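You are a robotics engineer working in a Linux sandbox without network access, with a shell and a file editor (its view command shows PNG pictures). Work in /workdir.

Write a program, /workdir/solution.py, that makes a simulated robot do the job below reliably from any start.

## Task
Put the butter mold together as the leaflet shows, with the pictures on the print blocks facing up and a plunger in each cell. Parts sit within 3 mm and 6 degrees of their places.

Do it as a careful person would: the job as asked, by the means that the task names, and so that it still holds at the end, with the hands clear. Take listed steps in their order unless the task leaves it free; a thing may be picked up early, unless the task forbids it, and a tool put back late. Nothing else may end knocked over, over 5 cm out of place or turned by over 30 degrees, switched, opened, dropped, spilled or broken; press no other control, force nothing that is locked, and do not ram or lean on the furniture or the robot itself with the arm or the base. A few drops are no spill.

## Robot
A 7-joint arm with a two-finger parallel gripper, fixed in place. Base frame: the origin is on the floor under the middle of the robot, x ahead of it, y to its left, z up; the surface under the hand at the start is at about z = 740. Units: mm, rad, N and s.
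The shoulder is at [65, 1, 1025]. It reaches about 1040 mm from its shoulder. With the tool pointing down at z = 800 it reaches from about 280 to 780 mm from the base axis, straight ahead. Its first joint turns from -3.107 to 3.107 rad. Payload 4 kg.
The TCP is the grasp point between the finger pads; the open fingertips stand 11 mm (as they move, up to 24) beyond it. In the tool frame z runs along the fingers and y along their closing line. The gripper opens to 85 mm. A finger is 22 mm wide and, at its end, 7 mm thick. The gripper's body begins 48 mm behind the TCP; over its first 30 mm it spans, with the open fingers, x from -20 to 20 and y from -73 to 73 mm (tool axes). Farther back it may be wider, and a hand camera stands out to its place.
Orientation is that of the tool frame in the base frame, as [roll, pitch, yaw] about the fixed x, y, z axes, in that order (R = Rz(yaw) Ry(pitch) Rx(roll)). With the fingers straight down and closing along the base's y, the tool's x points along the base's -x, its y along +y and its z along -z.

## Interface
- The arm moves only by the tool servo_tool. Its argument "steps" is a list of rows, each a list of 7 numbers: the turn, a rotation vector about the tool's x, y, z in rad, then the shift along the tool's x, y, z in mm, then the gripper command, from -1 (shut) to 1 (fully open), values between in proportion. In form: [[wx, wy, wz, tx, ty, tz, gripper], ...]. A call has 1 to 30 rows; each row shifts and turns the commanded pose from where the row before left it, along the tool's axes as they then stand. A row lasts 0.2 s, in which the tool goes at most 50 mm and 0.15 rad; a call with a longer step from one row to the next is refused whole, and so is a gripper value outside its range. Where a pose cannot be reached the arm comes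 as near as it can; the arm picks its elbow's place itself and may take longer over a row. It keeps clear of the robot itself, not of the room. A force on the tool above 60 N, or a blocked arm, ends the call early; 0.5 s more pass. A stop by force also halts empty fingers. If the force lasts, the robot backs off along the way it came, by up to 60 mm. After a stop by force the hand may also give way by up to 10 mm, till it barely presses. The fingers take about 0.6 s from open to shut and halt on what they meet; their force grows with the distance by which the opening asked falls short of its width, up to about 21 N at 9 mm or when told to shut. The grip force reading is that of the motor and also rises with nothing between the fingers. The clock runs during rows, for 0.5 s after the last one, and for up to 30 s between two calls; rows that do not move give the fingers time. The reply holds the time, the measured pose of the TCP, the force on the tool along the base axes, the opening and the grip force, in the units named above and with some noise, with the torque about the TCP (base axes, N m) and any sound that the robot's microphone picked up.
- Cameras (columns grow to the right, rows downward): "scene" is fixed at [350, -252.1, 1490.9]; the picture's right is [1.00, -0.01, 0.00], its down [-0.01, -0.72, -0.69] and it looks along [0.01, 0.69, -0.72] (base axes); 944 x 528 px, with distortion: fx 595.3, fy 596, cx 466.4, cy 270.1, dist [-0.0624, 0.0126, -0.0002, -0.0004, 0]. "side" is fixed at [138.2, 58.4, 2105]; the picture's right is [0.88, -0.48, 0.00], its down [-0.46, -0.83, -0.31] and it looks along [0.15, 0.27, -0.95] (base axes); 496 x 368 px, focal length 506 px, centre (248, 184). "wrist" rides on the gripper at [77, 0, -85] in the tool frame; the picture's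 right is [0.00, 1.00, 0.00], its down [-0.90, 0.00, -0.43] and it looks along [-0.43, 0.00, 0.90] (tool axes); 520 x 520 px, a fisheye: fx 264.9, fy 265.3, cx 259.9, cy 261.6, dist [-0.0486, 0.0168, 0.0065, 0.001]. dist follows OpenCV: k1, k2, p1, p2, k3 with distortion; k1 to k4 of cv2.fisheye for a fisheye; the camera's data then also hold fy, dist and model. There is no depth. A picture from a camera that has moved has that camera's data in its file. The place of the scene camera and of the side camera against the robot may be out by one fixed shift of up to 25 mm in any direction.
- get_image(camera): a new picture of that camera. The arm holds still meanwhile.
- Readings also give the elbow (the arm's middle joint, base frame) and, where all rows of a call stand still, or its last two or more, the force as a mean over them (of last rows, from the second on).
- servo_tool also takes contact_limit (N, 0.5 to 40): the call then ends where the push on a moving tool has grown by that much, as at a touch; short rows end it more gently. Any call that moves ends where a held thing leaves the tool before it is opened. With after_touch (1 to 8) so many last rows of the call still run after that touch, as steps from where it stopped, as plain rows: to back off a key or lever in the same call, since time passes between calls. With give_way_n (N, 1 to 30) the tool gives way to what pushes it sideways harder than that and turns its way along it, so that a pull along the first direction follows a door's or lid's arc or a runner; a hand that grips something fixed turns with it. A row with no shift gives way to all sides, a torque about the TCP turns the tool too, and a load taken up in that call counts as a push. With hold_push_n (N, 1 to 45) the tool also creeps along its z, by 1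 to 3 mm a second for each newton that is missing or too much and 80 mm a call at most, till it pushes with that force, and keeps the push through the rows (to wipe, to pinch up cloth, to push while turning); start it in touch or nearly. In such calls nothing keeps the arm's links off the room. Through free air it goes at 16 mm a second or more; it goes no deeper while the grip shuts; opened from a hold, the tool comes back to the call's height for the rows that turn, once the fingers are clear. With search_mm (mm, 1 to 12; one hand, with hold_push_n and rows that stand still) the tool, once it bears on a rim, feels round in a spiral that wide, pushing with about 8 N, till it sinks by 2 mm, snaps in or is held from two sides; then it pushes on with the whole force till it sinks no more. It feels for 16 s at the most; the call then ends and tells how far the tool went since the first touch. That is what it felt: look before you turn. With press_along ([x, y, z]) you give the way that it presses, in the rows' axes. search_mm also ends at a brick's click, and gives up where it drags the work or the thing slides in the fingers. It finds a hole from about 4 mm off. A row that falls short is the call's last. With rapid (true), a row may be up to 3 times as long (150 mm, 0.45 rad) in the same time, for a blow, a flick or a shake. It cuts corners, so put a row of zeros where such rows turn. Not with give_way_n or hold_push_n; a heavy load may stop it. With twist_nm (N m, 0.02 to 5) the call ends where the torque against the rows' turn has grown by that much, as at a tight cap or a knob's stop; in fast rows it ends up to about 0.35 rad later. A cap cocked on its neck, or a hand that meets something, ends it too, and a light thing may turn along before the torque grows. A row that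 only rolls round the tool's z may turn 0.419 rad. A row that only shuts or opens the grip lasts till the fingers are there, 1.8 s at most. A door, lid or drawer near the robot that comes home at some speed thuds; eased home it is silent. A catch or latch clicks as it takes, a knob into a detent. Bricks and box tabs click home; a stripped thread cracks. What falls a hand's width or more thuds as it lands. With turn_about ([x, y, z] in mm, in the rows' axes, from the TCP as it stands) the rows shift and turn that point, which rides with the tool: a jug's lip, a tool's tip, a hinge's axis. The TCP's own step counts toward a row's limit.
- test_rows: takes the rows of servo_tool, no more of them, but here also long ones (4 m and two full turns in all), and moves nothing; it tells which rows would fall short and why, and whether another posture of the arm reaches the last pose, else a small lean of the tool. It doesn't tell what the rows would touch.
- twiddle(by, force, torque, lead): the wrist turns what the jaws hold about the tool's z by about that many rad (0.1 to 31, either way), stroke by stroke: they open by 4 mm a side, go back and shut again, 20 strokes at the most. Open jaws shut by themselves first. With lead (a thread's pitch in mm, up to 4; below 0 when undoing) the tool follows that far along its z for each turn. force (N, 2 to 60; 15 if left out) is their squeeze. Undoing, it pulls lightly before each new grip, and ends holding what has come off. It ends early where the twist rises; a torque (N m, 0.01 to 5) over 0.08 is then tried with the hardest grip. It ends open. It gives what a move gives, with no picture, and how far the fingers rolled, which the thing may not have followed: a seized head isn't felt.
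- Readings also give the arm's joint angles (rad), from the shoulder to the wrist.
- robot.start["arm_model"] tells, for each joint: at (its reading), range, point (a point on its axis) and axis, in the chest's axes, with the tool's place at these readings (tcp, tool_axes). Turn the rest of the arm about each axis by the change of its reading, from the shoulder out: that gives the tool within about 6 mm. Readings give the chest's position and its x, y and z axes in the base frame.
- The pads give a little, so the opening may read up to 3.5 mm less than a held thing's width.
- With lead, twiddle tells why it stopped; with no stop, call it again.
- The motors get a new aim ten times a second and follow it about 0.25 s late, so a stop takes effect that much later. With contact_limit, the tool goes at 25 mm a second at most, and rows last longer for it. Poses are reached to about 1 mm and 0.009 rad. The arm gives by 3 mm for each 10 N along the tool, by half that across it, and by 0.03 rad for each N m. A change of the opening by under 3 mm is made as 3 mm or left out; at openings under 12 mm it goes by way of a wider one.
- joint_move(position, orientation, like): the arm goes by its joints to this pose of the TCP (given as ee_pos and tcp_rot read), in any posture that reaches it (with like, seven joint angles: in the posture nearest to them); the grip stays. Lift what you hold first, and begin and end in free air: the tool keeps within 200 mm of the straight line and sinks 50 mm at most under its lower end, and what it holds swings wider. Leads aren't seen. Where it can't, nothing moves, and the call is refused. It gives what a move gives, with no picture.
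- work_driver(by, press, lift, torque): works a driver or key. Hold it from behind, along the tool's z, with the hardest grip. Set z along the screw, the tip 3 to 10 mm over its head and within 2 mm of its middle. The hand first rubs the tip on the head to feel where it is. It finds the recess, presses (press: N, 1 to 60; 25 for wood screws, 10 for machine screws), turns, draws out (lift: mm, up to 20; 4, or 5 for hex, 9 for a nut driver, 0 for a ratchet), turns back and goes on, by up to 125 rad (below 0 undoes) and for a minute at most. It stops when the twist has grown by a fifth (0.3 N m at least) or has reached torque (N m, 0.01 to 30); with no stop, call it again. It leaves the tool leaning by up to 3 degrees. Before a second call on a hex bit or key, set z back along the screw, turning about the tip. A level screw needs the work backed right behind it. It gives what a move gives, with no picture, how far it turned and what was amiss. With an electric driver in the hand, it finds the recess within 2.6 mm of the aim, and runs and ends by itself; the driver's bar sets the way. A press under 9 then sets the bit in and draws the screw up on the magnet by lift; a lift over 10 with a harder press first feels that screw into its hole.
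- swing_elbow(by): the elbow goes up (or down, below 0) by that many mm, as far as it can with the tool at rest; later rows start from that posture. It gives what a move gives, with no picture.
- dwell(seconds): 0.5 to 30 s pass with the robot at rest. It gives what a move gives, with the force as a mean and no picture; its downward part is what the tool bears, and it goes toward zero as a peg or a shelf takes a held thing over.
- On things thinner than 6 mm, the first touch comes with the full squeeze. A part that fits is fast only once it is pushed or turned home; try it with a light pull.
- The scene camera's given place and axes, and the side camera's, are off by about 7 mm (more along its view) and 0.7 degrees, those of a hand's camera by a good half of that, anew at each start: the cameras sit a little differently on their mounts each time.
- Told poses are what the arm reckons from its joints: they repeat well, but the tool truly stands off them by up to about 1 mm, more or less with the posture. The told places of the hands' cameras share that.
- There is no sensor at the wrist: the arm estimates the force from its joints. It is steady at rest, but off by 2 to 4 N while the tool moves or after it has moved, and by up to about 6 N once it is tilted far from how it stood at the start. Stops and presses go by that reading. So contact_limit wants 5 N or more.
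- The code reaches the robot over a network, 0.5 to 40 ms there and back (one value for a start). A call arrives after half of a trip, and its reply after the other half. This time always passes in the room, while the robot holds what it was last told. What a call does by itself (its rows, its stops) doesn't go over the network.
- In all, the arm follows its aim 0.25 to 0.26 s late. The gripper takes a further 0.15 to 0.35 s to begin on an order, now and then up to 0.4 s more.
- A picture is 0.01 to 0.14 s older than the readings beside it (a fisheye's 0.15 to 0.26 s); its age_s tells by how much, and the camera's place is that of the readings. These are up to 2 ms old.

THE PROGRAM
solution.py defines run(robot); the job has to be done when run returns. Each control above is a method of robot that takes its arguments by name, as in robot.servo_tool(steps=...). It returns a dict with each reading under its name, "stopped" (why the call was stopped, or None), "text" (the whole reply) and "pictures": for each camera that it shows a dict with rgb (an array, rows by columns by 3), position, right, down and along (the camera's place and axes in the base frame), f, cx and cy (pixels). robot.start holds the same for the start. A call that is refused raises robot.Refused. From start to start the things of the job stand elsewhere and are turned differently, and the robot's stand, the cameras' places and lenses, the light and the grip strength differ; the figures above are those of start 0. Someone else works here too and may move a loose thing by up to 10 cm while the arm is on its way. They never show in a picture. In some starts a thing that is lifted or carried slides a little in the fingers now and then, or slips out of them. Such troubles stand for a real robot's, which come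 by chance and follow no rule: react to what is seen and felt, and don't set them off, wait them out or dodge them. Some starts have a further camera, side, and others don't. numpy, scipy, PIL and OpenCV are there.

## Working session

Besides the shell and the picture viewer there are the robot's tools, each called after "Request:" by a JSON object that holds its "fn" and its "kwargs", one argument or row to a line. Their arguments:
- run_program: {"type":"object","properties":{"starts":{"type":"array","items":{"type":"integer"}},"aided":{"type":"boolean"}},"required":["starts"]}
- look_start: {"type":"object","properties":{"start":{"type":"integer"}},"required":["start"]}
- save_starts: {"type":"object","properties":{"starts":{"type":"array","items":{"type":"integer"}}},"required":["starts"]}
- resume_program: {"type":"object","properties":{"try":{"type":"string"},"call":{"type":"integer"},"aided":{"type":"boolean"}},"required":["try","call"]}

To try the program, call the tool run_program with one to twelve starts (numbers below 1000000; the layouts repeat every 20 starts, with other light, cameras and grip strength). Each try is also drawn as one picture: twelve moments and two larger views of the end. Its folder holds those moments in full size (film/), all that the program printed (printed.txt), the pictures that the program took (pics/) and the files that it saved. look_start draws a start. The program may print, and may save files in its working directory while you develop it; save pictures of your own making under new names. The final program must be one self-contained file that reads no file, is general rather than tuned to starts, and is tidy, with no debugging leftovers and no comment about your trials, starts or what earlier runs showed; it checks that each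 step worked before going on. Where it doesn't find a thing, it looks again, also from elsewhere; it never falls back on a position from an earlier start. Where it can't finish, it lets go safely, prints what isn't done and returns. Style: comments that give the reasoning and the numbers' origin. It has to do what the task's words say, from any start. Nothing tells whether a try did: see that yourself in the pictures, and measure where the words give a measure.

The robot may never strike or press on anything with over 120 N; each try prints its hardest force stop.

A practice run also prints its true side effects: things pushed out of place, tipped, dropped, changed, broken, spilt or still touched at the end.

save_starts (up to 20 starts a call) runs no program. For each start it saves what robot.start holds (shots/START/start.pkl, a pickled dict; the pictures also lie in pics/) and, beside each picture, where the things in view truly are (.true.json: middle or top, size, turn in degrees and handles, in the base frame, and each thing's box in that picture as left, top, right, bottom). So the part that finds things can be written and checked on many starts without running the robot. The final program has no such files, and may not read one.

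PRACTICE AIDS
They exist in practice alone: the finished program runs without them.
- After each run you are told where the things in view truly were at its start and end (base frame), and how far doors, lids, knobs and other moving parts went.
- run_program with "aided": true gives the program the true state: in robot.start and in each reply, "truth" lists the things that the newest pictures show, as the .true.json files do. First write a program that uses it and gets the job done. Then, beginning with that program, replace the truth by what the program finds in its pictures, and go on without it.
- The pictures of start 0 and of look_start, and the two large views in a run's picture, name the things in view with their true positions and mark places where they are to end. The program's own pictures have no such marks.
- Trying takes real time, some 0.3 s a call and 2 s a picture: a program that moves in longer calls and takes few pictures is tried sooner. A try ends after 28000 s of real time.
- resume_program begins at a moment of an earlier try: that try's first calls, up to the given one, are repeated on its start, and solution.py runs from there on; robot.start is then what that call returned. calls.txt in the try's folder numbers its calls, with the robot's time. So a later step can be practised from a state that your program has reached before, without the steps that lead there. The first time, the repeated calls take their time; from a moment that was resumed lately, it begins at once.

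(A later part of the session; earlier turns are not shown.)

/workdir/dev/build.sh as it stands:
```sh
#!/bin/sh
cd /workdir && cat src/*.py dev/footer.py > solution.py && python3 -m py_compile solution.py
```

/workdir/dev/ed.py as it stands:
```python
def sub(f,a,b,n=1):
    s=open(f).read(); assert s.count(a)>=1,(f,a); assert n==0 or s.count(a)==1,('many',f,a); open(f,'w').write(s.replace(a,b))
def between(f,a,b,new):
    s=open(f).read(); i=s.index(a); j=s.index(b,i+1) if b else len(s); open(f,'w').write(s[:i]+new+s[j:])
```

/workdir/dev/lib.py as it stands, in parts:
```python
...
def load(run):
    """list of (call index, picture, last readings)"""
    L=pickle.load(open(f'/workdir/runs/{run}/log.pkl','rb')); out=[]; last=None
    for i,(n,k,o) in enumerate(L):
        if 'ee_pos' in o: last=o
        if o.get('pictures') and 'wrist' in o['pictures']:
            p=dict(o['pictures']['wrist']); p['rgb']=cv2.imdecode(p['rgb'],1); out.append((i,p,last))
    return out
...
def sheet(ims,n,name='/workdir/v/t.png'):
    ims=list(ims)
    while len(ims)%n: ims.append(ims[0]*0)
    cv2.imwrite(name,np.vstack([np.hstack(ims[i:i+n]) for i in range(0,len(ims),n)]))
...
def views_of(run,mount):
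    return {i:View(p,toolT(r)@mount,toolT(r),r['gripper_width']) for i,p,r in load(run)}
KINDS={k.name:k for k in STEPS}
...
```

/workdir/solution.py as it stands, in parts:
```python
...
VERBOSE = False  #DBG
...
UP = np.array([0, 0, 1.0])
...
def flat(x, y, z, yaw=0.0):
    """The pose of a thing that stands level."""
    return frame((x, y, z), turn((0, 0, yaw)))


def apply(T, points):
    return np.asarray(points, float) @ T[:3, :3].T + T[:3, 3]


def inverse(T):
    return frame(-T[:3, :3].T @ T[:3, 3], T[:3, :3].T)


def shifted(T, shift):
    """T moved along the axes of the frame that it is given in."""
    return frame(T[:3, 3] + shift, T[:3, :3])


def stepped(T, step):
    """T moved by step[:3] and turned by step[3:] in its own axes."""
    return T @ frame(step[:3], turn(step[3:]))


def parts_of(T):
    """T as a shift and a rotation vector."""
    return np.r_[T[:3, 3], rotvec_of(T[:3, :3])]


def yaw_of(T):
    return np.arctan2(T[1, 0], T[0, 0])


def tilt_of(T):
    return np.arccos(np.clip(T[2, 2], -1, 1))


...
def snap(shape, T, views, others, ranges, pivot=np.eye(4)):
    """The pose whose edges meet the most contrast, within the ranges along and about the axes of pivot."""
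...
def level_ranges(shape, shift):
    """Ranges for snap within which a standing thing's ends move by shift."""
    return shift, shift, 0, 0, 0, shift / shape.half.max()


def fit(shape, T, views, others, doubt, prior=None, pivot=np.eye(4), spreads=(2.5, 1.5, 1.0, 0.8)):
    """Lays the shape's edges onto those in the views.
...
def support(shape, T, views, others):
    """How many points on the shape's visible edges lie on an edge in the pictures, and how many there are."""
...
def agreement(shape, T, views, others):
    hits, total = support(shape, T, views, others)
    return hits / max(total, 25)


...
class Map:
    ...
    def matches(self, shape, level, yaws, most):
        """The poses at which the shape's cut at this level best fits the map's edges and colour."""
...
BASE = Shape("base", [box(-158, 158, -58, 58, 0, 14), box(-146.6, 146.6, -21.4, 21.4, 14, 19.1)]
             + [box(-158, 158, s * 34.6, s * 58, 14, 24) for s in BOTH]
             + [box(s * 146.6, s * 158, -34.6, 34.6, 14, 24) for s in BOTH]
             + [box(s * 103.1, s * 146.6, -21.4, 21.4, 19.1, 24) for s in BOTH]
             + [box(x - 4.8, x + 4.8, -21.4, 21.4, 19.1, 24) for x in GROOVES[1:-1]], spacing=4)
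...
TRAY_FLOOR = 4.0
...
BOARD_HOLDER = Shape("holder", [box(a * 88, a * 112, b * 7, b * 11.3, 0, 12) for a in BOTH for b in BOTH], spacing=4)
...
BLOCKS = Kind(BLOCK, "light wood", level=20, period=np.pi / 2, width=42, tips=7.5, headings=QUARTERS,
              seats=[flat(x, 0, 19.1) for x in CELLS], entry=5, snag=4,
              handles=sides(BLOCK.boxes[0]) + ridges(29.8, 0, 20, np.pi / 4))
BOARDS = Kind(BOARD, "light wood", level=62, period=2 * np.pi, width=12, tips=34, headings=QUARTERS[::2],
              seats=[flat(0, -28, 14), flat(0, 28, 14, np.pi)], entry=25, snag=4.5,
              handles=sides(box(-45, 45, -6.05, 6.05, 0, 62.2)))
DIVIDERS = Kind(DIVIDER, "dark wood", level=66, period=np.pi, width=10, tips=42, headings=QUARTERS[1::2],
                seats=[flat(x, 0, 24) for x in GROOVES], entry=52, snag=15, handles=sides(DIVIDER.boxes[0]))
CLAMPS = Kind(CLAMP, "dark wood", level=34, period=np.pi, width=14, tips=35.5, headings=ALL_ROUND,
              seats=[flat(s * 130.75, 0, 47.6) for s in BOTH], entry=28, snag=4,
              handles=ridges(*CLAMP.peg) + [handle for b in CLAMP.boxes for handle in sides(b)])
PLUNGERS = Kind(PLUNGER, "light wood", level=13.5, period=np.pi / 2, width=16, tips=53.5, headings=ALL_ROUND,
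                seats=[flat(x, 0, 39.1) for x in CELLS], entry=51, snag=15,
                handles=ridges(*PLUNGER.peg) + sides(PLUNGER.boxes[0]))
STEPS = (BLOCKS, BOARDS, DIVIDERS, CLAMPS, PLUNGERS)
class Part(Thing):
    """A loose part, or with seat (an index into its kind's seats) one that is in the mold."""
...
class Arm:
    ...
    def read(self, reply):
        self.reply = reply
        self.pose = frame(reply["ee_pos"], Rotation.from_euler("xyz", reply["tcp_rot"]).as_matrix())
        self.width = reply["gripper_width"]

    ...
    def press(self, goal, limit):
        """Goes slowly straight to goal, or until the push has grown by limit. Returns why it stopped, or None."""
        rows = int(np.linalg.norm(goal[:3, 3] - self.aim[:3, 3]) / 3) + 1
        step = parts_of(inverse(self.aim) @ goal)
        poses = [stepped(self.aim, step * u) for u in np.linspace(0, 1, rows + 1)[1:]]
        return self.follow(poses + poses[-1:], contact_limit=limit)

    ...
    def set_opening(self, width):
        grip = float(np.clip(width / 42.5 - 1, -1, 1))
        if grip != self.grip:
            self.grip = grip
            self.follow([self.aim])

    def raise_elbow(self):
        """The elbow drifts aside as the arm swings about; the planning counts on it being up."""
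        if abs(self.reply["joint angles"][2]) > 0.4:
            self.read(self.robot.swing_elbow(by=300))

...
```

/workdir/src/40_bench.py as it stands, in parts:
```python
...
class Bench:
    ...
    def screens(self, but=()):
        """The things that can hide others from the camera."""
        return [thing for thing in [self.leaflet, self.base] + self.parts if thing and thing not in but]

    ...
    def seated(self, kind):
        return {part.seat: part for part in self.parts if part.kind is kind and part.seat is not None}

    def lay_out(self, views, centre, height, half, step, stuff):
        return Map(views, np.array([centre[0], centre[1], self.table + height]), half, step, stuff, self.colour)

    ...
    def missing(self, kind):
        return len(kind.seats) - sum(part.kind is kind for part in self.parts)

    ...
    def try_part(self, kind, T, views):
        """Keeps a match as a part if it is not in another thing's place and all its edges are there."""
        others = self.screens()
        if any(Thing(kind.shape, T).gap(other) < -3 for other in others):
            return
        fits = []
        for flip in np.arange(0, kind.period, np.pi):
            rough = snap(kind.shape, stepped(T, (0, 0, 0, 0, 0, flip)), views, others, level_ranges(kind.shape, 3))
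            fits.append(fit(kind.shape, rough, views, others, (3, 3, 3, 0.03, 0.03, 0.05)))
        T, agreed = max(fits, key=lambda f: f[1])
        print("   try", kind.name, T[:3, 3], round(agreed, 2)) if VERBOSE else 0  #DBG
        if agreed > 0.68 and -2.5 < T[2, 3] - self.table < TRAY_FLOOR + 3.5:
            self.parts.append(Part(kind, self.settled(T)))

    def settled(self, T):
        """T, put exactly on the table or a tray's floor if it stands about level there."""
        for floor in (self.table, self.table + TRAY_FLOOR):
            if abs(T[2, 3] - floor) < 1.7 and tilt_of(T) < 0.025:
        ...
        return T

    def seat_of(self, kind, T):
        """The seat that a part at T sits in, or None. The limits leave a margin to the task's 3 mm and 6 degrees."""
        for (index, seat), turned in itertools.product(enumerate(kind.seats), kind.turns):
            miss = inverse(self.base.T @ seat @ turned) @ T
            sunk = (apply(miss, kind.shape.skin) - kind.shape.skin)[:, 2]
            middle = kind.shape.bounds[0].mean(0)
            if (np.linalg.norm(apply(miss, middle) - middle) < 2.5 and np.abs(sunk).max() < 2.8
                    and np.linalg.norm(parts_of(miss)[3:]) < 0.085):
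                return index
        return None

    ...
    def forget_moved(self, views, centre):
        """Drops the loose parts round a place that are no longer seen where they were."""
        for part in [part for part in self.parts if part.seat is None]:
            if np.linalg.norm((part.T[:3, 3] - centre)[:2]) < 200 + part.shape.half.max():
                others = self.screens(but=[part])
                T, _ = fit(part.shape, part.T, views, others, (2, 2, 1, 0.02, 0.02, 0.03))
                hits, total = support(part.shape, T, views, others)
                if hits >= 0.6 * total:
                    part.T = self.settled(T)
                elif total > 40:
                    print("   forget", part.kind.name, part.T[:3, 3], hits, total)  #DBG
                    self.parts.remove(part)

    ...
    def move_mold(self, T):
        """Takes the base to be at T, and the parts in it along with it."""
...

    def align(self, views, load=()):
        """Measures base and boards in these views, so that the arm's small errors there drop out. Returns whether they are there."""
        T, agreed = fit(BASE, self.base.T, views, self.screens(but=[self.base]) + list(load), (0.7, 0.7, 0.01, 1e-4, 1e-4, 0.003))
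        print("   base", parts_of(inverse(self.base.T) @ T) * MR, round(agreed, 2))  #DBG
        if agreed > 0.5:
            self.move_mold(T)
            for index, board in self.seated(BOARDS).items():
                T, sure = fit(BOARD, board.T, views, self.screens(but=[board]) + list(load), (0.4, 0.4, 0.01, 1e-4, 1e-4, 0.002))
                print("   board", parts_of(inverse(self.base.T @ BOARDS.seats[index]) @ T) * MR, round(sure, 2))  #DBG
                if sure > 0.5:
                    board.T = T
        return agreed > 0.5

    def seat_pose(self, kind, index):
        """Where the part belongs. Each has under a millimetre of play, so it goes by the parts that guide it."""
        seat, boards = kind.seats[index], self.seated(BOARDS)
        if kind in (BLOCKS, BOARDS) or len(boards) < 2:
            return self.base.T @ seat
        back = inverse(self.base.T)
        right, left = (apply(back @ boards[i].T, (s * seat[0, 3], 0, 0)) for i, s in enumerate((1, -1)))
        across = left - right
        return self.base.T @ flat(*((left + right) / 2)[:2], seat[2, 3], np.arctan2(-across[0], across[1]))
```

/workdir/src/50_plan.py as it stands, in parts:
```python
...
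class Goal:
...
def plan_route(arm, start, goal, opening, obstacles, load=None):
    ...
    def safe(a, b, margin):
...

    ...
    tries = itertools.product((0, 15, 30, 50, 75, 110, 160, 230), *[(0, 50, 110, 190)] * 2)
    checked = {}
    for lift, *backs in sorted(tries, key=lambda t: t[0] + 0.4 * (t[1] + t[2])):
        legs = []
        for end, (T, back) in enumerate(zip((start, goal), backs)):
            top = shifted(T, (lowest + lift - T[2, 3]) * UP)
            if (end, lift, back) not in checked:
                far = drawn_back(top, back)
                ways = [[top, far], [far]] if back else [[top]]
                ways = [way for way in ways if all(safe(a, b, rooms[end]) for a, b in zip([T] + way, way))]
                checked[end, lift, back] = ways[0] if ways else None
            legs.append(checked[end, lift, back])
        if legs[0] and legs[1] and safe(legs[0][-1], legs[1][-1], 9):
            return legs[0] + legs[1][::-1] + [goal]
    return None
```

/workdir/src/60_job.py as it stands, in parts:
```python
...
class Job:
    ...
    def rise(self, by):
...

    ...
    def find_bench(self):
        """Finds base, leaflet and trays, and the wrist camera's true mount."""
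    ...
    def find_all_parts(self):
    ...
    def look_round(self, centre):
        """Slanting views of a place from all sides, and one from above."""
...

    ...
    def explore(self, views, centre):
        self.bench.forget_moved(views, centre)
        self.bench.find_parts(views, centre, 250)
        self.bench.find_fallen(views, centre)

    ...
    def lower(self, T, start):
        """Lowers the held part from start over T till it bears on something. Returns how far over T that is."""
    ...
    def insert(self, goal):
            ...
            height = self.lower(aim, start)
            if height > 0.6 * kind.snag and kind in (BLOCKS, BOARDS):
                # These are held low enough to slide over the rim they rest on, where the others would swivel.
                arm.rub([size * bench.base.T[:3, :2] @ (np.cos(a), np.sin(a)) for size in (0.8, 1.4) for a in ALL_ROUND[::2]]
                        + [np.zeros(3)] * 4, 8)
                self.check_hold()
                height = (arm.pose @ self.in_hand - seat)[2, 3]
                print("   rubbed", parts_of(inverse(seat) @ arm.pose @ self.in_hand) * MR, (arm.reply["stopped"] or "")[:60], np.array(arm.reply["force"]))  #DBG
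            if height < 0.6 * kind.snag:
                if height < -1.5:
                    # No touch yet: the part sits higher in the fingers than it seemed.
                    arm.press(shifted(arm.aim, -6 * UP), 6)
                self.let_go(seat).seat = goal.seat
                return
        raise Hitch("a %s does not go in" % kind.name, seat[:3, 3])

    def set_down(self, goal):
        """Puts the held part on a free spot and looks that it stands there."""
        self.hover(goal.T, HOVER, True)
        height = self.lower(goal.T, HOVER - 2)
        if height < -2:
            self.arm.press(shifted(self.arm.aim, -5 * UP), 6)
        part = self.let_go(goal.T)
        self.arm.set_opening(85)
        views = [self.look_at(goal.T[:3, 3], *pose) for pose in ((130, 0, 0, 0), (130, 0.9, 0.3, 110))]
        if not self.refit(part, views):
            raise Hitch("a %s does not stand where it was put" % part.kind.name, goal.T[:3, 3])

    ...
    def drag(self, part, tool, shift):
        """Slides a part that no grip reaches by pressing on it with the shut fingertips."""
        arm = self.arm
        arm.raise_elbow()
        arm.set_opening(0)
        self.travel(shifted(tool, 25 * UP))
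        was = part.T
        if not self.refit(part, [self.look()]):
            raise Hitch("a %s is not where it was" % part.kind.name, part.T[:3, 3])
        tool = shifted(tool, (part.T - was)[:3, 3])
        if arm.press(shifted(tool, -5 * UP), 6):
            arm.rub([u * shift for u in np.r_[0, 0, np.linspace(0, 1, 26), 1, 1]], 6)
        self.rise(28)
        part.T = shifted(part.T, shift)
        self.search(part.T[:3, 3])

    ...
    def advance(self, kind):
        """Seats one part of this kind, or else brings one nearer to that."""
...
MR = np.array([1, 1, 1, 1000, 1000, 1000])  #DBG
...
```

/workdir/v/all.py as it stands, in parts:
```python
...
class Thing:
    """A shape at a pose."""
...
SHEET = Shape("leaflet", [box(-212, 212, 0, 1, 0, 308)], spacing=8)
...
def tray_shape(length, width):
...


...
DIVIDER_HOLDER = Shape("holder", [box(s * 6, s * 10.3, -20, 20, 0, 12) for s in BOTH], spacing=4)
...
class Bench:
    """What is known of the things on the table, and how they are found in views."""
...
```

```bash
cd /workdir && cp -r src bak/src3 && python3 - <<'E'
exec(open('dev/ed.py').read())
f='src/40_bench.py'
between(f,'    def align(self','    def seat_pose','''    def align(self, views, load=()):
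        """Measures base and boards in these views, so that the arm's small errors there drop out.

        Returns whether the mold is where it was.
        """
        counts = np.zeros(2)
        for thing, doubt in [(self.base, 0.7)] + [(board, 0.4) for board in self.seated(BOARDS).values()]:
            others = self.screens(but=[thing]) + list(load)
            T, agreed = fit(thing.shape, thing.T, views, others, (doubt, doubt, 0.01, 1e-4, 1e-4, doubt / 200))
            counts += support(thing.shape, T, views, others)
            print("   " + thing.shape.name, parts_of(inverse(thing.T) @ T) * MR, round(agreed, 2), counts)  #DBG
            if agreed > 0.5 and thing is self.base:
                self.move_mold(T)
            elif agreed > 0.5:
                thing.T = T
        return counts[0] >= 0.5 * counts[1]

    def find_mold(self, views):
        """Follows the mold if it has been moved."""
        was = self.base.T
        if not self.align(views):
            laid = self.lay_out(views, was[:3, 3], 24, 300, 3, "marble")
            for _, T in laid.matches(BASE, 24, yaw_of(was) + np.arange(-0.8, 0.8, 0.03), 4):
                self.move_mold(T)
                self.move_mold(snap(BASE, T, views, self.screens(but=[self.base]), level_ranges(BASE, 5)))
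                if self.align(views):
                    return
            self.move_mold(was)

''')
between(f,'        T, agreed = max(fits, key=lambda f: f[1])\n        print("   try"','    def seat_of','''        T, agreed = self.settle(kind.shape, *max(fits, key=lambda f: f[1]), views, others)
        print("   try", kind.name, T[:3, 3], round(agreed, 2)) if VERBOSE else 0  #DBG
        if agreed > 0.68 and -2.5 < T[2, 3] - self.table < TRAY_FLOOR + 3.5:
            self.parts.append(Part(kind, T))

    def settle(self, shape, T, agreed, views, others):
        """The pose exactly level on the tray or table, if the views bear that out as well as T; with its agreement."""
        on_tray = any((np.abs(apply(inverse(tray.T), T[:3, 3])[:2]) < tray.shape.half).all() for tray in self.trays)
        floor = self.table + TRAY_FLOOR * on_tray
        if abs(T[2, 3] - floor) < 6 and tilt_of(T) < 0.1:
            # Far parts are seen from one side only, so their height is unsure along the sight line.
            sight = T[:3, 3] - np.mean([view.eye for view in views], axis=0)
            level = flat(*(T[:3, 3] + sight * (floor - T[2, 3]) / sight[2]), yaw_of(T))
            level, sure = fit(shape, level, views, others, (3, 3, 1e-9, 1e-9, 1e-9, 0.05))
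            if sure > agreed - 0.04:
                return level, sure
        return T, agreed

''')
sub(f,'''                T, _ = fit(part.shape, part.T, views, others, (2, 2, 1, 0.02, 0.02, 0.03))
                hits, total = support(part.shape, T, views, others)
                if hits >= 0.6 * total:
                    part.T = self.settled(T)
''','''                T, agreed = fit(part.shape, part.T, views, others, (2, 2, 1, 0.02, 0.02, 0.03))
                hits, total = support(part.shape, T, views, others)
                if hits >= 0.6 * total:
                    part.T, _ = self.settle(part.shape, T, agreed, views, others)
''')
f='src/50_plan.py'
sub(f,'''                ways = [[top, far], [far]] if back else [[top]]
''','''                ways = [[top, far], [far]] + [[shifted(T, h * UP), far] for h in (25, 60)] if back else [[top]]
''')
sub(f,'''                ways = [way for way in ways if all(safe(a, b, rooms[end]) for a, b in zip([T] + way, way))]
                checked[end, lift, back] = ways[0] if ways else None
''','''                checked[end, lift, back] = next(
                    (way for way in ways if all(safe(a, b, rooms[end]) for a, b in zip([T] + way, way))), None)
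''')
f='src/60_job.py'
sub(f,'''            if height < 0.6 * kind.snag:
                if height < -1.5:''','''            if 0.6 * kind.snag < height < 9 and kind is CLAMPS:
                height = self.feel_for_notches(seat, height)
            if height < 0.6 * kind.snag:
                if height < -1.5:''')
sub(f,'''    def set_down(self, goal):''','''    def feel_for_notches(self, seat, height):
        """Sets a clamp that rests on the boards down again a little along them or turned, till it sinks into their notches."""
        for along, yaw in ((0.7, 0), (-0.7, 0), (0, 0.015), (0, -0.015), (1.3, 0), (-1.3, 0)):
            self.rise(4)
            height = self.lower(stepped(seat, (along, 0, 0, 0, 0, yaw)), 8.5)
            if height < 0.6 * CLAMPS.snag:
                break
        return height

    def set_down(self, goal):''')
sub(f,'self.feel_for_notches(seat, height)','self.feel_for_notches(seat)')
sub(f,'def feel_for_notches(self, seat, height)','def feel_for_notches(self, seat)')
sub(f,'if arm.press(shifted(tool, -5 * UP), 6):','if arm.press(shifted(tool, -10 * UP), 6):')
sub(f,'''        self.bench.forget_moved(views, centre)
''','''        self.bench.find_mold(views)
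        self.bench.forget_moved(views, centre)
''')
E
cat > dev/footer.py <<'E'


# ======== development only: record every call; for rehearsing the recovery, let chosen parts fall
import pickle as _pk, time as _tm, traceback as _tb, random as _rnd
_run = run
INJECT = {}
#INJECT#
class _Rec:
    def __init__(s, r):
        s._r = r; s.start = r.start; s.Refused = r.Refused; s.log = [("start", {}, s._pack(r.start))]
        s.drop = False; s.width = 85; s.rnd = _rnd.Random(int(sum(r.start["pictures"]["wrist"]["rgb"][::50, ::50].ravel().astype(int))) + INJECT.get("seed", 0))
    def _pack(s, o):
        o = dict(o)
        if o.get("pictures"):
            o["pictures"] = {c: {**p, "rgb": cv2.imencode(".png", p["rgb"])[1]} for c, p in o["pictures"].items()}
        return o
    def __getattr__(s, n):
        f = getattr(s._r, n)
        def g(**k):
            if n == "servo_tool" and s.drop and len(k["steps"]) > 8:
                s.drop = False; rows = [list(r) for r in k["steps"]]
                cut = s.rnd.randint(*INJECT.get("rows", (2, 14))); cut = min(cut, len(rows) - 5); rows = rows[:cut + 4]
                for r in rows[cut:]: r[6] = min(1, (s.width + 9) / 42.5 - 1)
                f(steps=rows); o = dict(f(steps=[[0, 0, 0, 0, 0, 0, -1]])); o["stopped"] = "the held thing left the tool"
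                print("INJECT at row", cut)
            else: o = f(**k)
            s.width = o.get("gripper_width", s.width)
            s.log.append((n, k, s._pack(o))); return o
        return g
_take = Job.take
def _take2(job, part, grip):
    _take(job, part, grip)
    name = part.kind.name
    if INJECT.get(name, 0) > 0 and part.level and REC.rnd.random() < INJECT.get("p", 1):
        INJECT[name] -= 1; REC.drop = True
Job.take = _take2
def _state(job):
    b = job.bench
    return dict(call=len(REC.log) - 1, mount=job.mount, table=b.table, colour=b.colour, base=b.base.T.copy(), leaflet=b.leaflet.T, trays=[(t.T, 2 * t.shape.half - 2) for t in b.trays],
      holders=[(h.shape is BOARD_HOLDER, h.T) for h in b.holders], parts=[(p.kind.name, p.T.copy(), p.seat) for p in b.parts], not_bare=b.not_bare.data)
CASES = []
_explore = Job.explore
def _explore2(job, views, centre):
    c = _state(job); c["centre"] = centre; c["views"] = [v.call for v in views]; CASES.append(c)
    _explore(job, views, centre); c["after"] = [(p.kind.name, p.T.copy(), p.seat) for p in job.bench.parts]
Job.explore = _explore2
_look = Job.look
def _look2(job):
    v = _look(job); v.call = len(REC.log) - 1; return v
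Job.look = _look2
REC = None
def run(robot):
    global REC
    REC = _Rec(robot); t = _tm.time(); c = _tm.process_time()
    np.set_printoptions(precision=1, suppress=True, linewidth=200, legacy="1.25")
    import contextlib
    try:
        with open("dbg.txt", "w") as f, contextlib.redirect_stdout(f): _run(REC)
    finally:
        print("".join(l for l in open("dbg.txt") if not l.startswith(" ") and " call " not in l and not l.startswith(("base", "missing")))[-400:])
        _pk.dump(REC.log, open("log.pkl", "wb")); _pk.dump(CASES, open("cases.pkl", "wb"))
        open("time.txt", "w").write("%.0f s real, %.0f s cpu\n" % (_tm.time() - t, _tm.process_time() - c))
E
cat > dev/exp_drop.py <<'E'

INJECT.update(block=9, board=9, divider=9, clamp=9, plunger=9)
def _run(robot):
    job = Job(robot); job.find_bench(); job.find_all_parts(); bench = job.bench
    for kind in (BLOCKS, DIVIDERS, PLUNGERS, CLAMPS, BOARDS, DIVIDERS, PLUNGERS, BLOCKS):
        try:
            job.advance(kind)
        except Unfinished as e:
            print(e)
        except Hitch as h:
            print("Hitch:", h)
            try:
                job.rise(30); job.arm.set_opening(85); job.arm.raise_elbow()
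                job.explore(job.look_round(h.where), h.where)
                print("   missing", [bench.missing(kind) for kind in STEPS], "call", len(REC.log))
            except Hitch as h: print("Hitch:", h)
E
sh dev/build.sh && cat dev/exp_drop.py >> solution.py; python3 -c "import numpy; print(numpy.__version__)"
```

```text
2.3.5
```

Request:
{"fn": "run_program", "kwargs": {
  "starts": [20,21,23,24,28,29],
  "aided": true
}}

```text
start 20: the program ran to its end; ended at 521 s after 258 calls; force stops 0; side effects: none; picture: runs/015_start20/film.png
truly, at the start (base frame, mm): marble mold base middle [281.0, 454.0, 752.0], turned 1.0 degrees; print block middle [360.0, 209.0, 754.0], turned -42.0 degrees; print block middle [408.0, 261.0, 754.0], turned -42.0 degrees; print block middle [455.0, 312.0, 754.0], turned -42.0 degrees; print block middle [674.0, 396.0, 750.0], turned 118.0 degrees; grooved side board middle [-9.0, 739.0, 775.0], turned 45.0 degrees; grooved side board middle [33.0, 697.0, 775.0], turned 45.0 degrees; mold divider middle [13.0, 562.0, 777.0], turned 45.0 degrees; mold divider middle [52.0, 601.0, 777.0], turned 45.0 degrees; mold divider middle [90.0, 640.0, 777.0], turned 45.0 degrees; mold divider middle [129.0, 680.0, 777.0], turned 45.0 degrees; mold divider middle [168.0, 719.0, 777.0], turned 45.0 degrees; mold clamp middle [655.0, 303.0, 767.0], turned -134.0 degrees; mold clamp middle [568.0, 228.0, 771.0], turned 164.0 degrees; butter plunger middle [418.0, 156.0, 780.0], turned -42.0 degrees; butter plunger middle [471.0, 235.0, 780.0], turned -155.0 degrees
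truly, at the end (base frame, mm): marble mold base middle [281.0, 454.0, 752.0], turned 1.0 degrees; print block middle [360.0, 209.0, 754.0], turned -42.0 degrees; print block middle [312.0, 345.0, 750.0], turned -19.0 degrees; print block middle [209.0, 437.0, 779.0], turned -4.0 degrees; print block middle [674.0, 396.0, 750.0], turned 118.0 degrees; grooved side board middle [-9.0, 739.0, 775.0], turned 45.0 degrees; grooved side board middle [240.0, 472.0, 805.0], turned 4.0 degrees; mold divider middle [242.0, 475.0, 769.0], turned -135.0 degrees; mold divider middle [385.0, 568.0, 745.0], turned 102.0 degrees; mold divider middle [90.0, 640.0, 777.0], turned 45.0 degrees; mold divider middle [129.0, 680.0, 777.0], turned 45.0 degrees; mold divider middle [168.0, 719.0, 777.0], turned 45.0 degrees; mold clamp middle [655.0, 303.0, 767.0], turned -134.0 degrees; mold clamp middle [548.0, 233.0, 751.0], turned -44.0 degrees; butter plunger middle [353.0, 131.0, 757.0], turned -55.0 degrees; butter plunger middle [470.0, 235.0, 780.0], turned -155.0 degrees
INJECT at row 4
Hitch: a block slipped out
INJECT at row 10
Hitch: a divider slipped out
INJECT at row 3
Hitch: a plunger slipped out
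INJECT at row 3
Hitch: a clamp slipped out
INJECT at row 10
Hitch: a board slipped out
INJECT at row 10
Hitch: a divider slipped out
INJECT at row 5
Hitch: a plunger slipped out
INJECT at row 9
Hitch: a block slipped out

start 21: the program ran to its end; ended at 555 s after 255 calls; force stops 0; side effects: none; picture: runs/015_start21/film.png
truly, at the start (base frame, mm): marble mold base middle [437.0, 477.0, 752.0], turned -51.0 degrees; print block middle [479.0, 175.0, 754.0], turned -45.0 degrees; print block middle [529.0, 225.0, 754.0], turned -45.0 degrees; print block middle [578.0, 274.0, 754.0], turned -45.0 degrees; print block middle [710.0, 370.0, 750.0], turned 68.0 degrees; grooved side board middle [99.0, 715.0, 775.0], turned 41.0 degrees; grooved side board middle [138.0, 670.0, 775.0], turned 41.0 degrees; mold divider middle [107.0, 537.0, 777.0], turned 41.0 degrees; mold divider middle [149.0, 573.0, 777.0], turned 41.0 degrees; mold divider middle [191.0, 609.0, 777.0], turned 41.0 degrees; mold divider middle [232.0, 645.0, 777.0], turned 41.0 degrees; mold divider middle [274.0, 681.0, 777.0], turned 41.0 degrees; mold clamp middle [585.0, 103.0, 771.0], turned 132.0 degrees; mold clamp middle [706.0, 190.0, 771.0], turned -45.0 degrees; butter plunger middle [535.0, 120.0, 780.0], turned -45.0 degrees; butter plunger middle [584.0, 170.0, 780.0], turned -45.0 degrees
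truly, at the end (base frame, mm): marble mold base middle [437.0, 477.0, 752.0], turned -51.0 degrees; print block middle [475.0, 413.0, 789.0], turned -47.0 degrees; print block middle [529.0, 225.0, 754.0], turned -45.0 degrees; print block middle [486.0, 413.0, 769.0], turned -51.0 degrees; print block middle [710.0, 370.0, 750.0], turned 68.0 degrees; grooved side board middle [99.0, 715.0, 775.0], turned 41.0 degrees; grooved side board middle [236.0, 544.0, 757.0], turned 51.0 degrees; mold divider middle [262.0, 516.0, 745.0], turned -147.0 degrees; mold divider middle [382.0, 391.0, 745.0], turned -2.0 degrees; mold divider middle [190.0, 610.0, 777.0], turned 39.0 degrees; mold divider middle [234.0, 649.0, 777.0], turned 41.0 degrees; mold divider middle [261.0, 696.0, 777.0], turned 42.0 degrees; mold clamp middle [585.0, 103.0, 771.0], turned 132.0 degrees; mold clamp middle [563.0, 328.0, 759.0], turned -45.0 degrees; butter plunger middle [535.0, 120.0, 780.0], turned -45.0 degrees; butter plunger middle [584.0, 170.0, 780.0], turned -45.0 degrees
INJECT at row 5
Hitch: a block slipped out
INJECT at row 8
Hitch: a divider slipped out
INJECT at row 6
Hitch: a plunger slipped out
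INJECT at row 10
Hitch: a clamp slipped out
INJECT at row 6
Hitch: a board slipped out
INJECT at row 11
Hitch: a divider slipped out
INJECT at row 6
Hitch: a plunger slipped out
INJECT at row 7
Hitch: a block slipped out

start 23: the program ran to its end; ended at 524 s after 243 calls; force stops 0; side effects: mold print3 is still touched; picture: runs/015_start23/film.png
truly, at the start (base frame, mm): marble mold base middle [490.0, 313.0, 752.0], turned 23.0 degrees; print block middle [550.0, 105.0, 754.0], turned -45.0 degrees; print block middle [600.0, 154.0, 754.0], turned -45.0 degrees; print block middle [649.0, 204.0, 754.0], turned -45.0 degrees; print block middle [699.0, 253.0, 754.0], turned -45.0 degrees; grooved side board middle [180.0, 584.0, 775.0], turned 51.0 degrees; grooved side board middle [226.0, 546.0, 775.0], turned 51.0 degrees; mold divider middle [219.0, 410.0, 777.0], turned 51.0 degrees; mold divider middle [253.0, 453.0, 777.0], turned 51.0 degrees; mold divider middle [288.0, 496.0, 777.0], turned 51.0 degrees; mold divider middle [323.0, 538.0, 777.0], turned 51.0 degrees; mold divider middle [358.0, 581.0, 777.0], turned 51.0 degrees; mold clamp middle [684.0, 27.0, 771.0], turned -45.0 degrees; mold clamp middle [807.0, 150.0, 771.0], turned 175.0 degrees; butter plunger middle [601.0, 37.0, 780.0], turned -77.0 degrees; butter plunger middle [655.0, 99.0, 780.0], turned -45.0 degrees
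truly, at the end (base frame, mm): marble mold base middle [490.0, 313.0, 752.0], turned 23.0 degrees; print block middle [550.0, 105.0, 754.0], turned -45.0 degrees; print block middle [600.0, 154.0, 754.0], turned -45.0 degrees; print block middle [565.0, 344.0, 815.0], turned -67.0 degrees; print block middle [569.0, 342.0, 772.0], turned -78.0 degrees; grooved side board middle [180.0, 584.0, 775.0], turned 51.0 degrees; grooved side board middle [243.0, 531.0, 775.0], turned 49.0 degrees; mold divider middle [219.0, 410.0, 777.0], turned 51.0 degrees; mold divider middle [253.0, 453.0, 777.0], turned 51.0 degrees; mold divider middle [477.0, 308.0, 768.0], turned 22.0 degrees; mold divider middle [323.0, 538.0, 777.0], turned 51.0 degrees; mold divider middle [518.0, 497.0, 745.0], turned 93.0 degrees; mold clamp middle [664.0, 47.0, 771.0], turned -38.0 degrees; mold clamp middle [807.0, 150.0, 771.0], turned 175.0 degrees; butter plunger middle [554.0, -10.0, 780.0], turned -61.0 degrees; butter plunger middle [652.0, 98.0, 780.0], turned -45.0 degrees
INJECT at row 5
Hitch: a block slipped out
INJECT at row 9
Hitch: a divider slipped out
INJECT at row 4
Hitch: a plunger slipped out
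INJECT at row 4
Hitch: a clamp slipped out
INJECT at row 2
Hitch: a board slipped out
INJECT at row 9
Hitch: a divider slipped out
INJECT at row 2
Hitch: a plunger slipped out
Hitch: the arm was held up
Hitch: the arm was held up

start 24: the program ran to its end; ended at 544 s after 258 calls; force stops 0; side effects: none; picture: runs/015_start24/film.png
truly, at the start (base frame, mm): marble mold base middle [561.0, -32.0, 752.0], turned -90.0 degrees; print block middle [363.0, -265.0, 754.0], turned -90.0 degrees; print block middle [433.0, -265.0, 754.0], turned -90.0 degrees; print block middle [503.0, -265.0, 754.0], turned -90.0 degrees; print block middle [651.0, -264.0, 750.0], turned -154.0 degrees; grooved side board middle [466.0, 376.0, 775.0], turned 4.0 degrees; grooved side board middle [470.0, 316.0, 775.0], turned 4.0 degrees; mold divider middle [366.0, 229.0, 777.0], turned 4.0 degrees; mold divider middle [421.0, 233.0, 777.0], turned 4.0 degrees; mold divider middle [475.0, 236.0, 777.0], turned 4.0 degrees; mold divider middle [530.0, 240.0, 777.0], turned 4.0 degrees; mold divider middle [585.0, 243.0, 777.0], turned 4.0 degrees; mold clamp middle [369.0, -401.0, 771.0], turned 71.0 degrees; mold clamp middle [588.0, -449.0, 769.0], turned 82.0 degrees; butter plunger middle [363.0, -343.0, 780.0], turned -90.0 degrees; butter plunger middle [467.0, -430.0, 780.0], turned -27.0 degrees
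truly, at the end (base frame, mm): marble mold base middle [561.0, -32.0, 752.0], turned -90.0 degrees; print block middle [363.0, -265.0, 754.0], turned -90.0 degrees; print block middle [441.0, -257.0, 754.0], turned -92.0 degrees; print block middle [552.0, -112.0, 774.0], turned -67.0 degrees; print block middle [651.0, -264.0, 750.0], turned -154.0 degrees; grooved side board middle [473.0, 275.0, 775.0], turned 2.0 degrees; grooved side board middle [470.0, 316.0, 775.0], turned 4.0 degrees; mold divider middle [406.0, -19.0, 745.0], turned -90.0 degrees; mold divider middle [463.0, -72.0, 745.0], turned -38.0 degrees; mold divider middle [475.0, 236.0, 777.0], turned 4.0 degrees; mold divider middle [530.0, 232.0, 777.0], turned 3.0 degrees; mold divider middle [586.0, 240.0, 777.0], turned 4.0 degrees; mold clamp middle [546.0, -248.0, 754.0], turned -101.0 degrees; mold clamp middle [588.0, -449.0, 769.0], turned 82.0 degrees; butter plunger middle [363.0, -343.0, 780.0], turned -90.0 degrees; butter plunger middle [592.0, -144.0, 800.0], turned 27.0 degrees
INJECT at row 6
Hitch: a block slipped out
INJECT at row 14
Hitch: a divider slipped out
INJECT at row 12
Hitch: a plunger slipped out
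INJECT at row 10
Hitch: a clamp slipped out
INJECT at row 6
Hitch: a board slipped out
INJECT at row 13
Hitch: a divider slipped out
INJECT at row 3
Hitch: a plunger slipped out
INJECT at row 2
Hitch: a block slipped out

start 28: the program ran to its end; ended at 555 s after 261 calls; force stops 0; side effects: none; picture: runs/015_start28/film.png
truly, at the start (base frame, mm): marble mold base middle [272.0, 481.0, 752.0], turned 45.0 degrees; print block middle [412.0, 175.0, 754.0], turned -46.0 degrees; print block middle [462.0, 224.0, 754.0], turned -46.0 degrees; print block middle [512.0, 273.0, 754.0], turned -46.0 degrees; print block middle [668.0, 399.0, 750.0], turned -135.0 degrees; grooved side board middle [30.0, 715.0, 775.0], turned 41.0 degrees; grooved side board middle [70.0, 670.0, 775.0], turned 41.0 degrees; mold divider middle [40.0, 537.0, 777.0], turned 41.0 degrees; mold divider middle [81.0, 573.0, 777.0], turned 41.0 degrees; mold divider middle [123.0, 609.0, 777.0], turned 41.0 degrees; mold divider middle [164.0, 646.0, 777.0], turned 41.0 degrees; mold divider middle [205.0, 682.0, 777.0], turned 41.0 degrees; mold clamp middle [542.0, 79.0, 771.0], turned 89.0 degrees; mold clamp middle [643.0, 150.0, 771.0], turned 132.0 degrees; butter plunger middle [466.0, 119.0, 780.0], turned -46.0 degrees; butter plunger middle [516.0, 168.0, 780.0], turned -46.0 degrees
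truly, at the end (base frame, mm): marble mold base middle [272.0, 481.0, 752.0], turned 45.0 degrees; print block middle [412.0, 175.0, 754.0], turned -46.0 degrees; print block middle [374.0, 415.0, 750.0], turned -45.0 degrees; print block middle [395.0, 467.0, 761.0], turned -146.0 degrees; print block middle [668.0, 399.0, 750.0], turned -135.0 degrees; grooved side board middle [30.0, 715.0, 775.0], turned 41.0 degrees; grooved side board middle [181.0, 587.0, 757.0], turned 42.0 degrees; mold divider middle [40.0, 537.0, 777.0], turned 41.0 degrees; mold divider middle [81.0, 574.0, 777.0], turned 42.0 degrees; mold divider middle [55.0, 669.0, 770.0], turned 39.0 degrees; mold divider middle [150.0, 500.0, 745.0], turned 90.0 degrees; mold divider middle [198.0, 691.0, 777.0], turned 43.0 degrees; mold clamp middle [542.0, 79.0, 771.0], turned 89.0 degrees; mold clamp middle [626.0, 364.0, 747.0], turned -139.0 degrees; butter plunger middle [218.0, 297.0, 755.0], turned -167.0 degrees; butter plunger middle [516.0, 168.0, 780.0], turned -46.0 degrees
INJECT at row 8
Hitch: a block slipped out
INJECT at row 5
Hitch: a divider slipped out
INJECT at row 12
Hitch: a plunger slipped out
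INJECT at row 7
Hitch: a clamp slipped out
INJECT at row 5
Hitch: a board slipped out
INJECT at row 2
Hitch: a divider slipped out
INJECT at row 9
Hitch: a plunger slipped out
INJECT at row 6
Hitch: a block slipped out

start 29: the program ran to its end; ended at 514 s after 245 calls; force stops 0; side effects: none; picture: runs/015_start29/film.png
truly, at the start (base frame, mm): marble mold base middle [348.0, 454.0, 752.0], turned 133.0 degrees; print block middle [408.0, 170.0, 754.0], turned -46.0 degrees; print block middle [458.0, 219.0, 754.0], turned -46.0 degrees; print block middle [508.0, 268.0, 754.0], turned -46.0 degrees; print block middle [645.0, 420.0, 750.0], turned 15.0 degrees; grooved side board middle [39.0, 694.0, 775.0], turned 48.0 degrees; grooved side board middle [83.0, 654.0, 775.0], turned 48.0 degrees; mold divider middle [68.0, 519.0, 777.0], turned 48.0 degrees; mold divider middle [105.0, 559.0, 777.0], turned 48.0 degrees; mold divider middle [142.0, 600.0, 777.0], turned 48.0 degrees; mold divider middle [180.0, 641.0, 777.0], turned 48.0 degrees; mold divider middle [217.0, 681.0, 777.0], turned 48.0 degrees; mold clamp middle [575.0, 91.0, 769.0], turned -111.0 degrees; mold clamp middle [620.0, 178.0, 771.0], turned 146.0 degrees; butter plunger middle [508.0, 57.0, 780.0], turned 79.0 degrees; butter plunger middle [512.0, 163.0, 780.0], turned -46.0 degrees
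truly, at the end (base frame, mm): marble mold base middle [348.0, 454.0, 752.0], turned 133.0 degrees; print block middle [408.0, 170.0, 754.0], turned -46.0 degrees; print block middle [455.0, 221.0, 754.0], turned -46.0 degrees; print block middle [405.0, 397.0, 769.0], turned -46.0 degrees; print block middle [645.0, 420.0, 750.0], turned 15.0 degrees; grooved side board middle [39.0, 694.0, 775.0], turned 48.0 degrees; grooved side board middle [97.0, 598.0, 826.0], turned 35.0 degrees; mold divider middle [244.0, 408.0, 752.0], turned 28.0 degrees; mold divider middle [212.0, 380.0, 745.0], turned 58.0 degrees; mold divider middle [147.0, 604.0, 778.0], turned 47.0 degrees; mold divider middle [180.0, 641.0, 777.0], turned 48.0 degrees; mold divider middle [217.0, 681.0, 777.0], turned 48.0 degrees; mold clamp middle [259.0, 549.0, 791.0], turned -45.0 degrees; mold clamp middle [620.0, 178.0, 771.0], turned 146.0 degrees; butter plunger middle [486.0, 175.0, 785.0], turned 44.0 degrees; butter plunger middle [516.0, 162.0, 780.0], turned -46.0 degrees
INJECT at row 6
Hitch: a block slipped out
INJECT at row 9
Hitch: a divider slipped out
INJECT at row 8
Hitch: a plunger slipped out
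INJECT at row 8
Hitch: a board slipped out
INJECT at row 12
Hitch: a divider slipped out
INJECT at row 6
Hitch: a plunger slipped out
Hitch: a block could not be gripped
```

```bash
cd /workdir && cat >> dev/lib.py <<'E'
def cases_of(run): return pickle.load(open(f'/workdir/runs/{run}/cases.pkl','rb'))
def bench_from(c):
    b=Bench(c['table']); b.colour=c['colour']; b.base=Thing(BASE,c['base']); b.leaflet=Thing(SHEET,c['leaflet'])
    b.trays=[Thing(tray_shape(*z),T) for T,z in c['trays']]; b.holders=[Thing(BOARD_HOLDER if k else DIVIDER_HOLDER,T) for k,T in c['holders']]; b.not_bare=cKDTree(c['not_bare'])
    for n,T,seat in c['parts']:
        p=Part(KINDS[n],T); p.seat=seat; b.parts.append(p)
    return b
RUNS015=['015_start%d'%s for s in (20,21,23,24,28,29)]
E
python3 - <<'E'
exec(open('dev/lib.py').read())
ims=[]
for r in RUNS015:
    C=cases_of(r); V=views_of(r,C[0]['mount']); print(r,len(C),[len(c['after'])-len(c['parts']) for c in C])
    for c in C[:8]:
        ims.append(cv2.resize(V[c['views'][3]].rgb[40:400,60:460,::-1],(220,198),interpolation=cv2.INTER_AREA))
    while len(ims)%8: ims.append(ims[0]*0)
sheet(ims,8)
E
```

```text
015_start20 8 [1, 1, 0, 1, 0, 0, 1, 1]
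015_start21 8 [0, 1, 0, 0, 0, 2, 0, 1]
015_start23 7 [1, 0, 0, 2, 1, 0, 1]
015_start24 8 [0, 1, 0, 0, 1, 1, 0, 2]
015_start28 8 [0, 1, 1, 1, 0, 0, 1, 2]
015_start29 7 [1, 1, 1, -1, 1, 0, 1]
```

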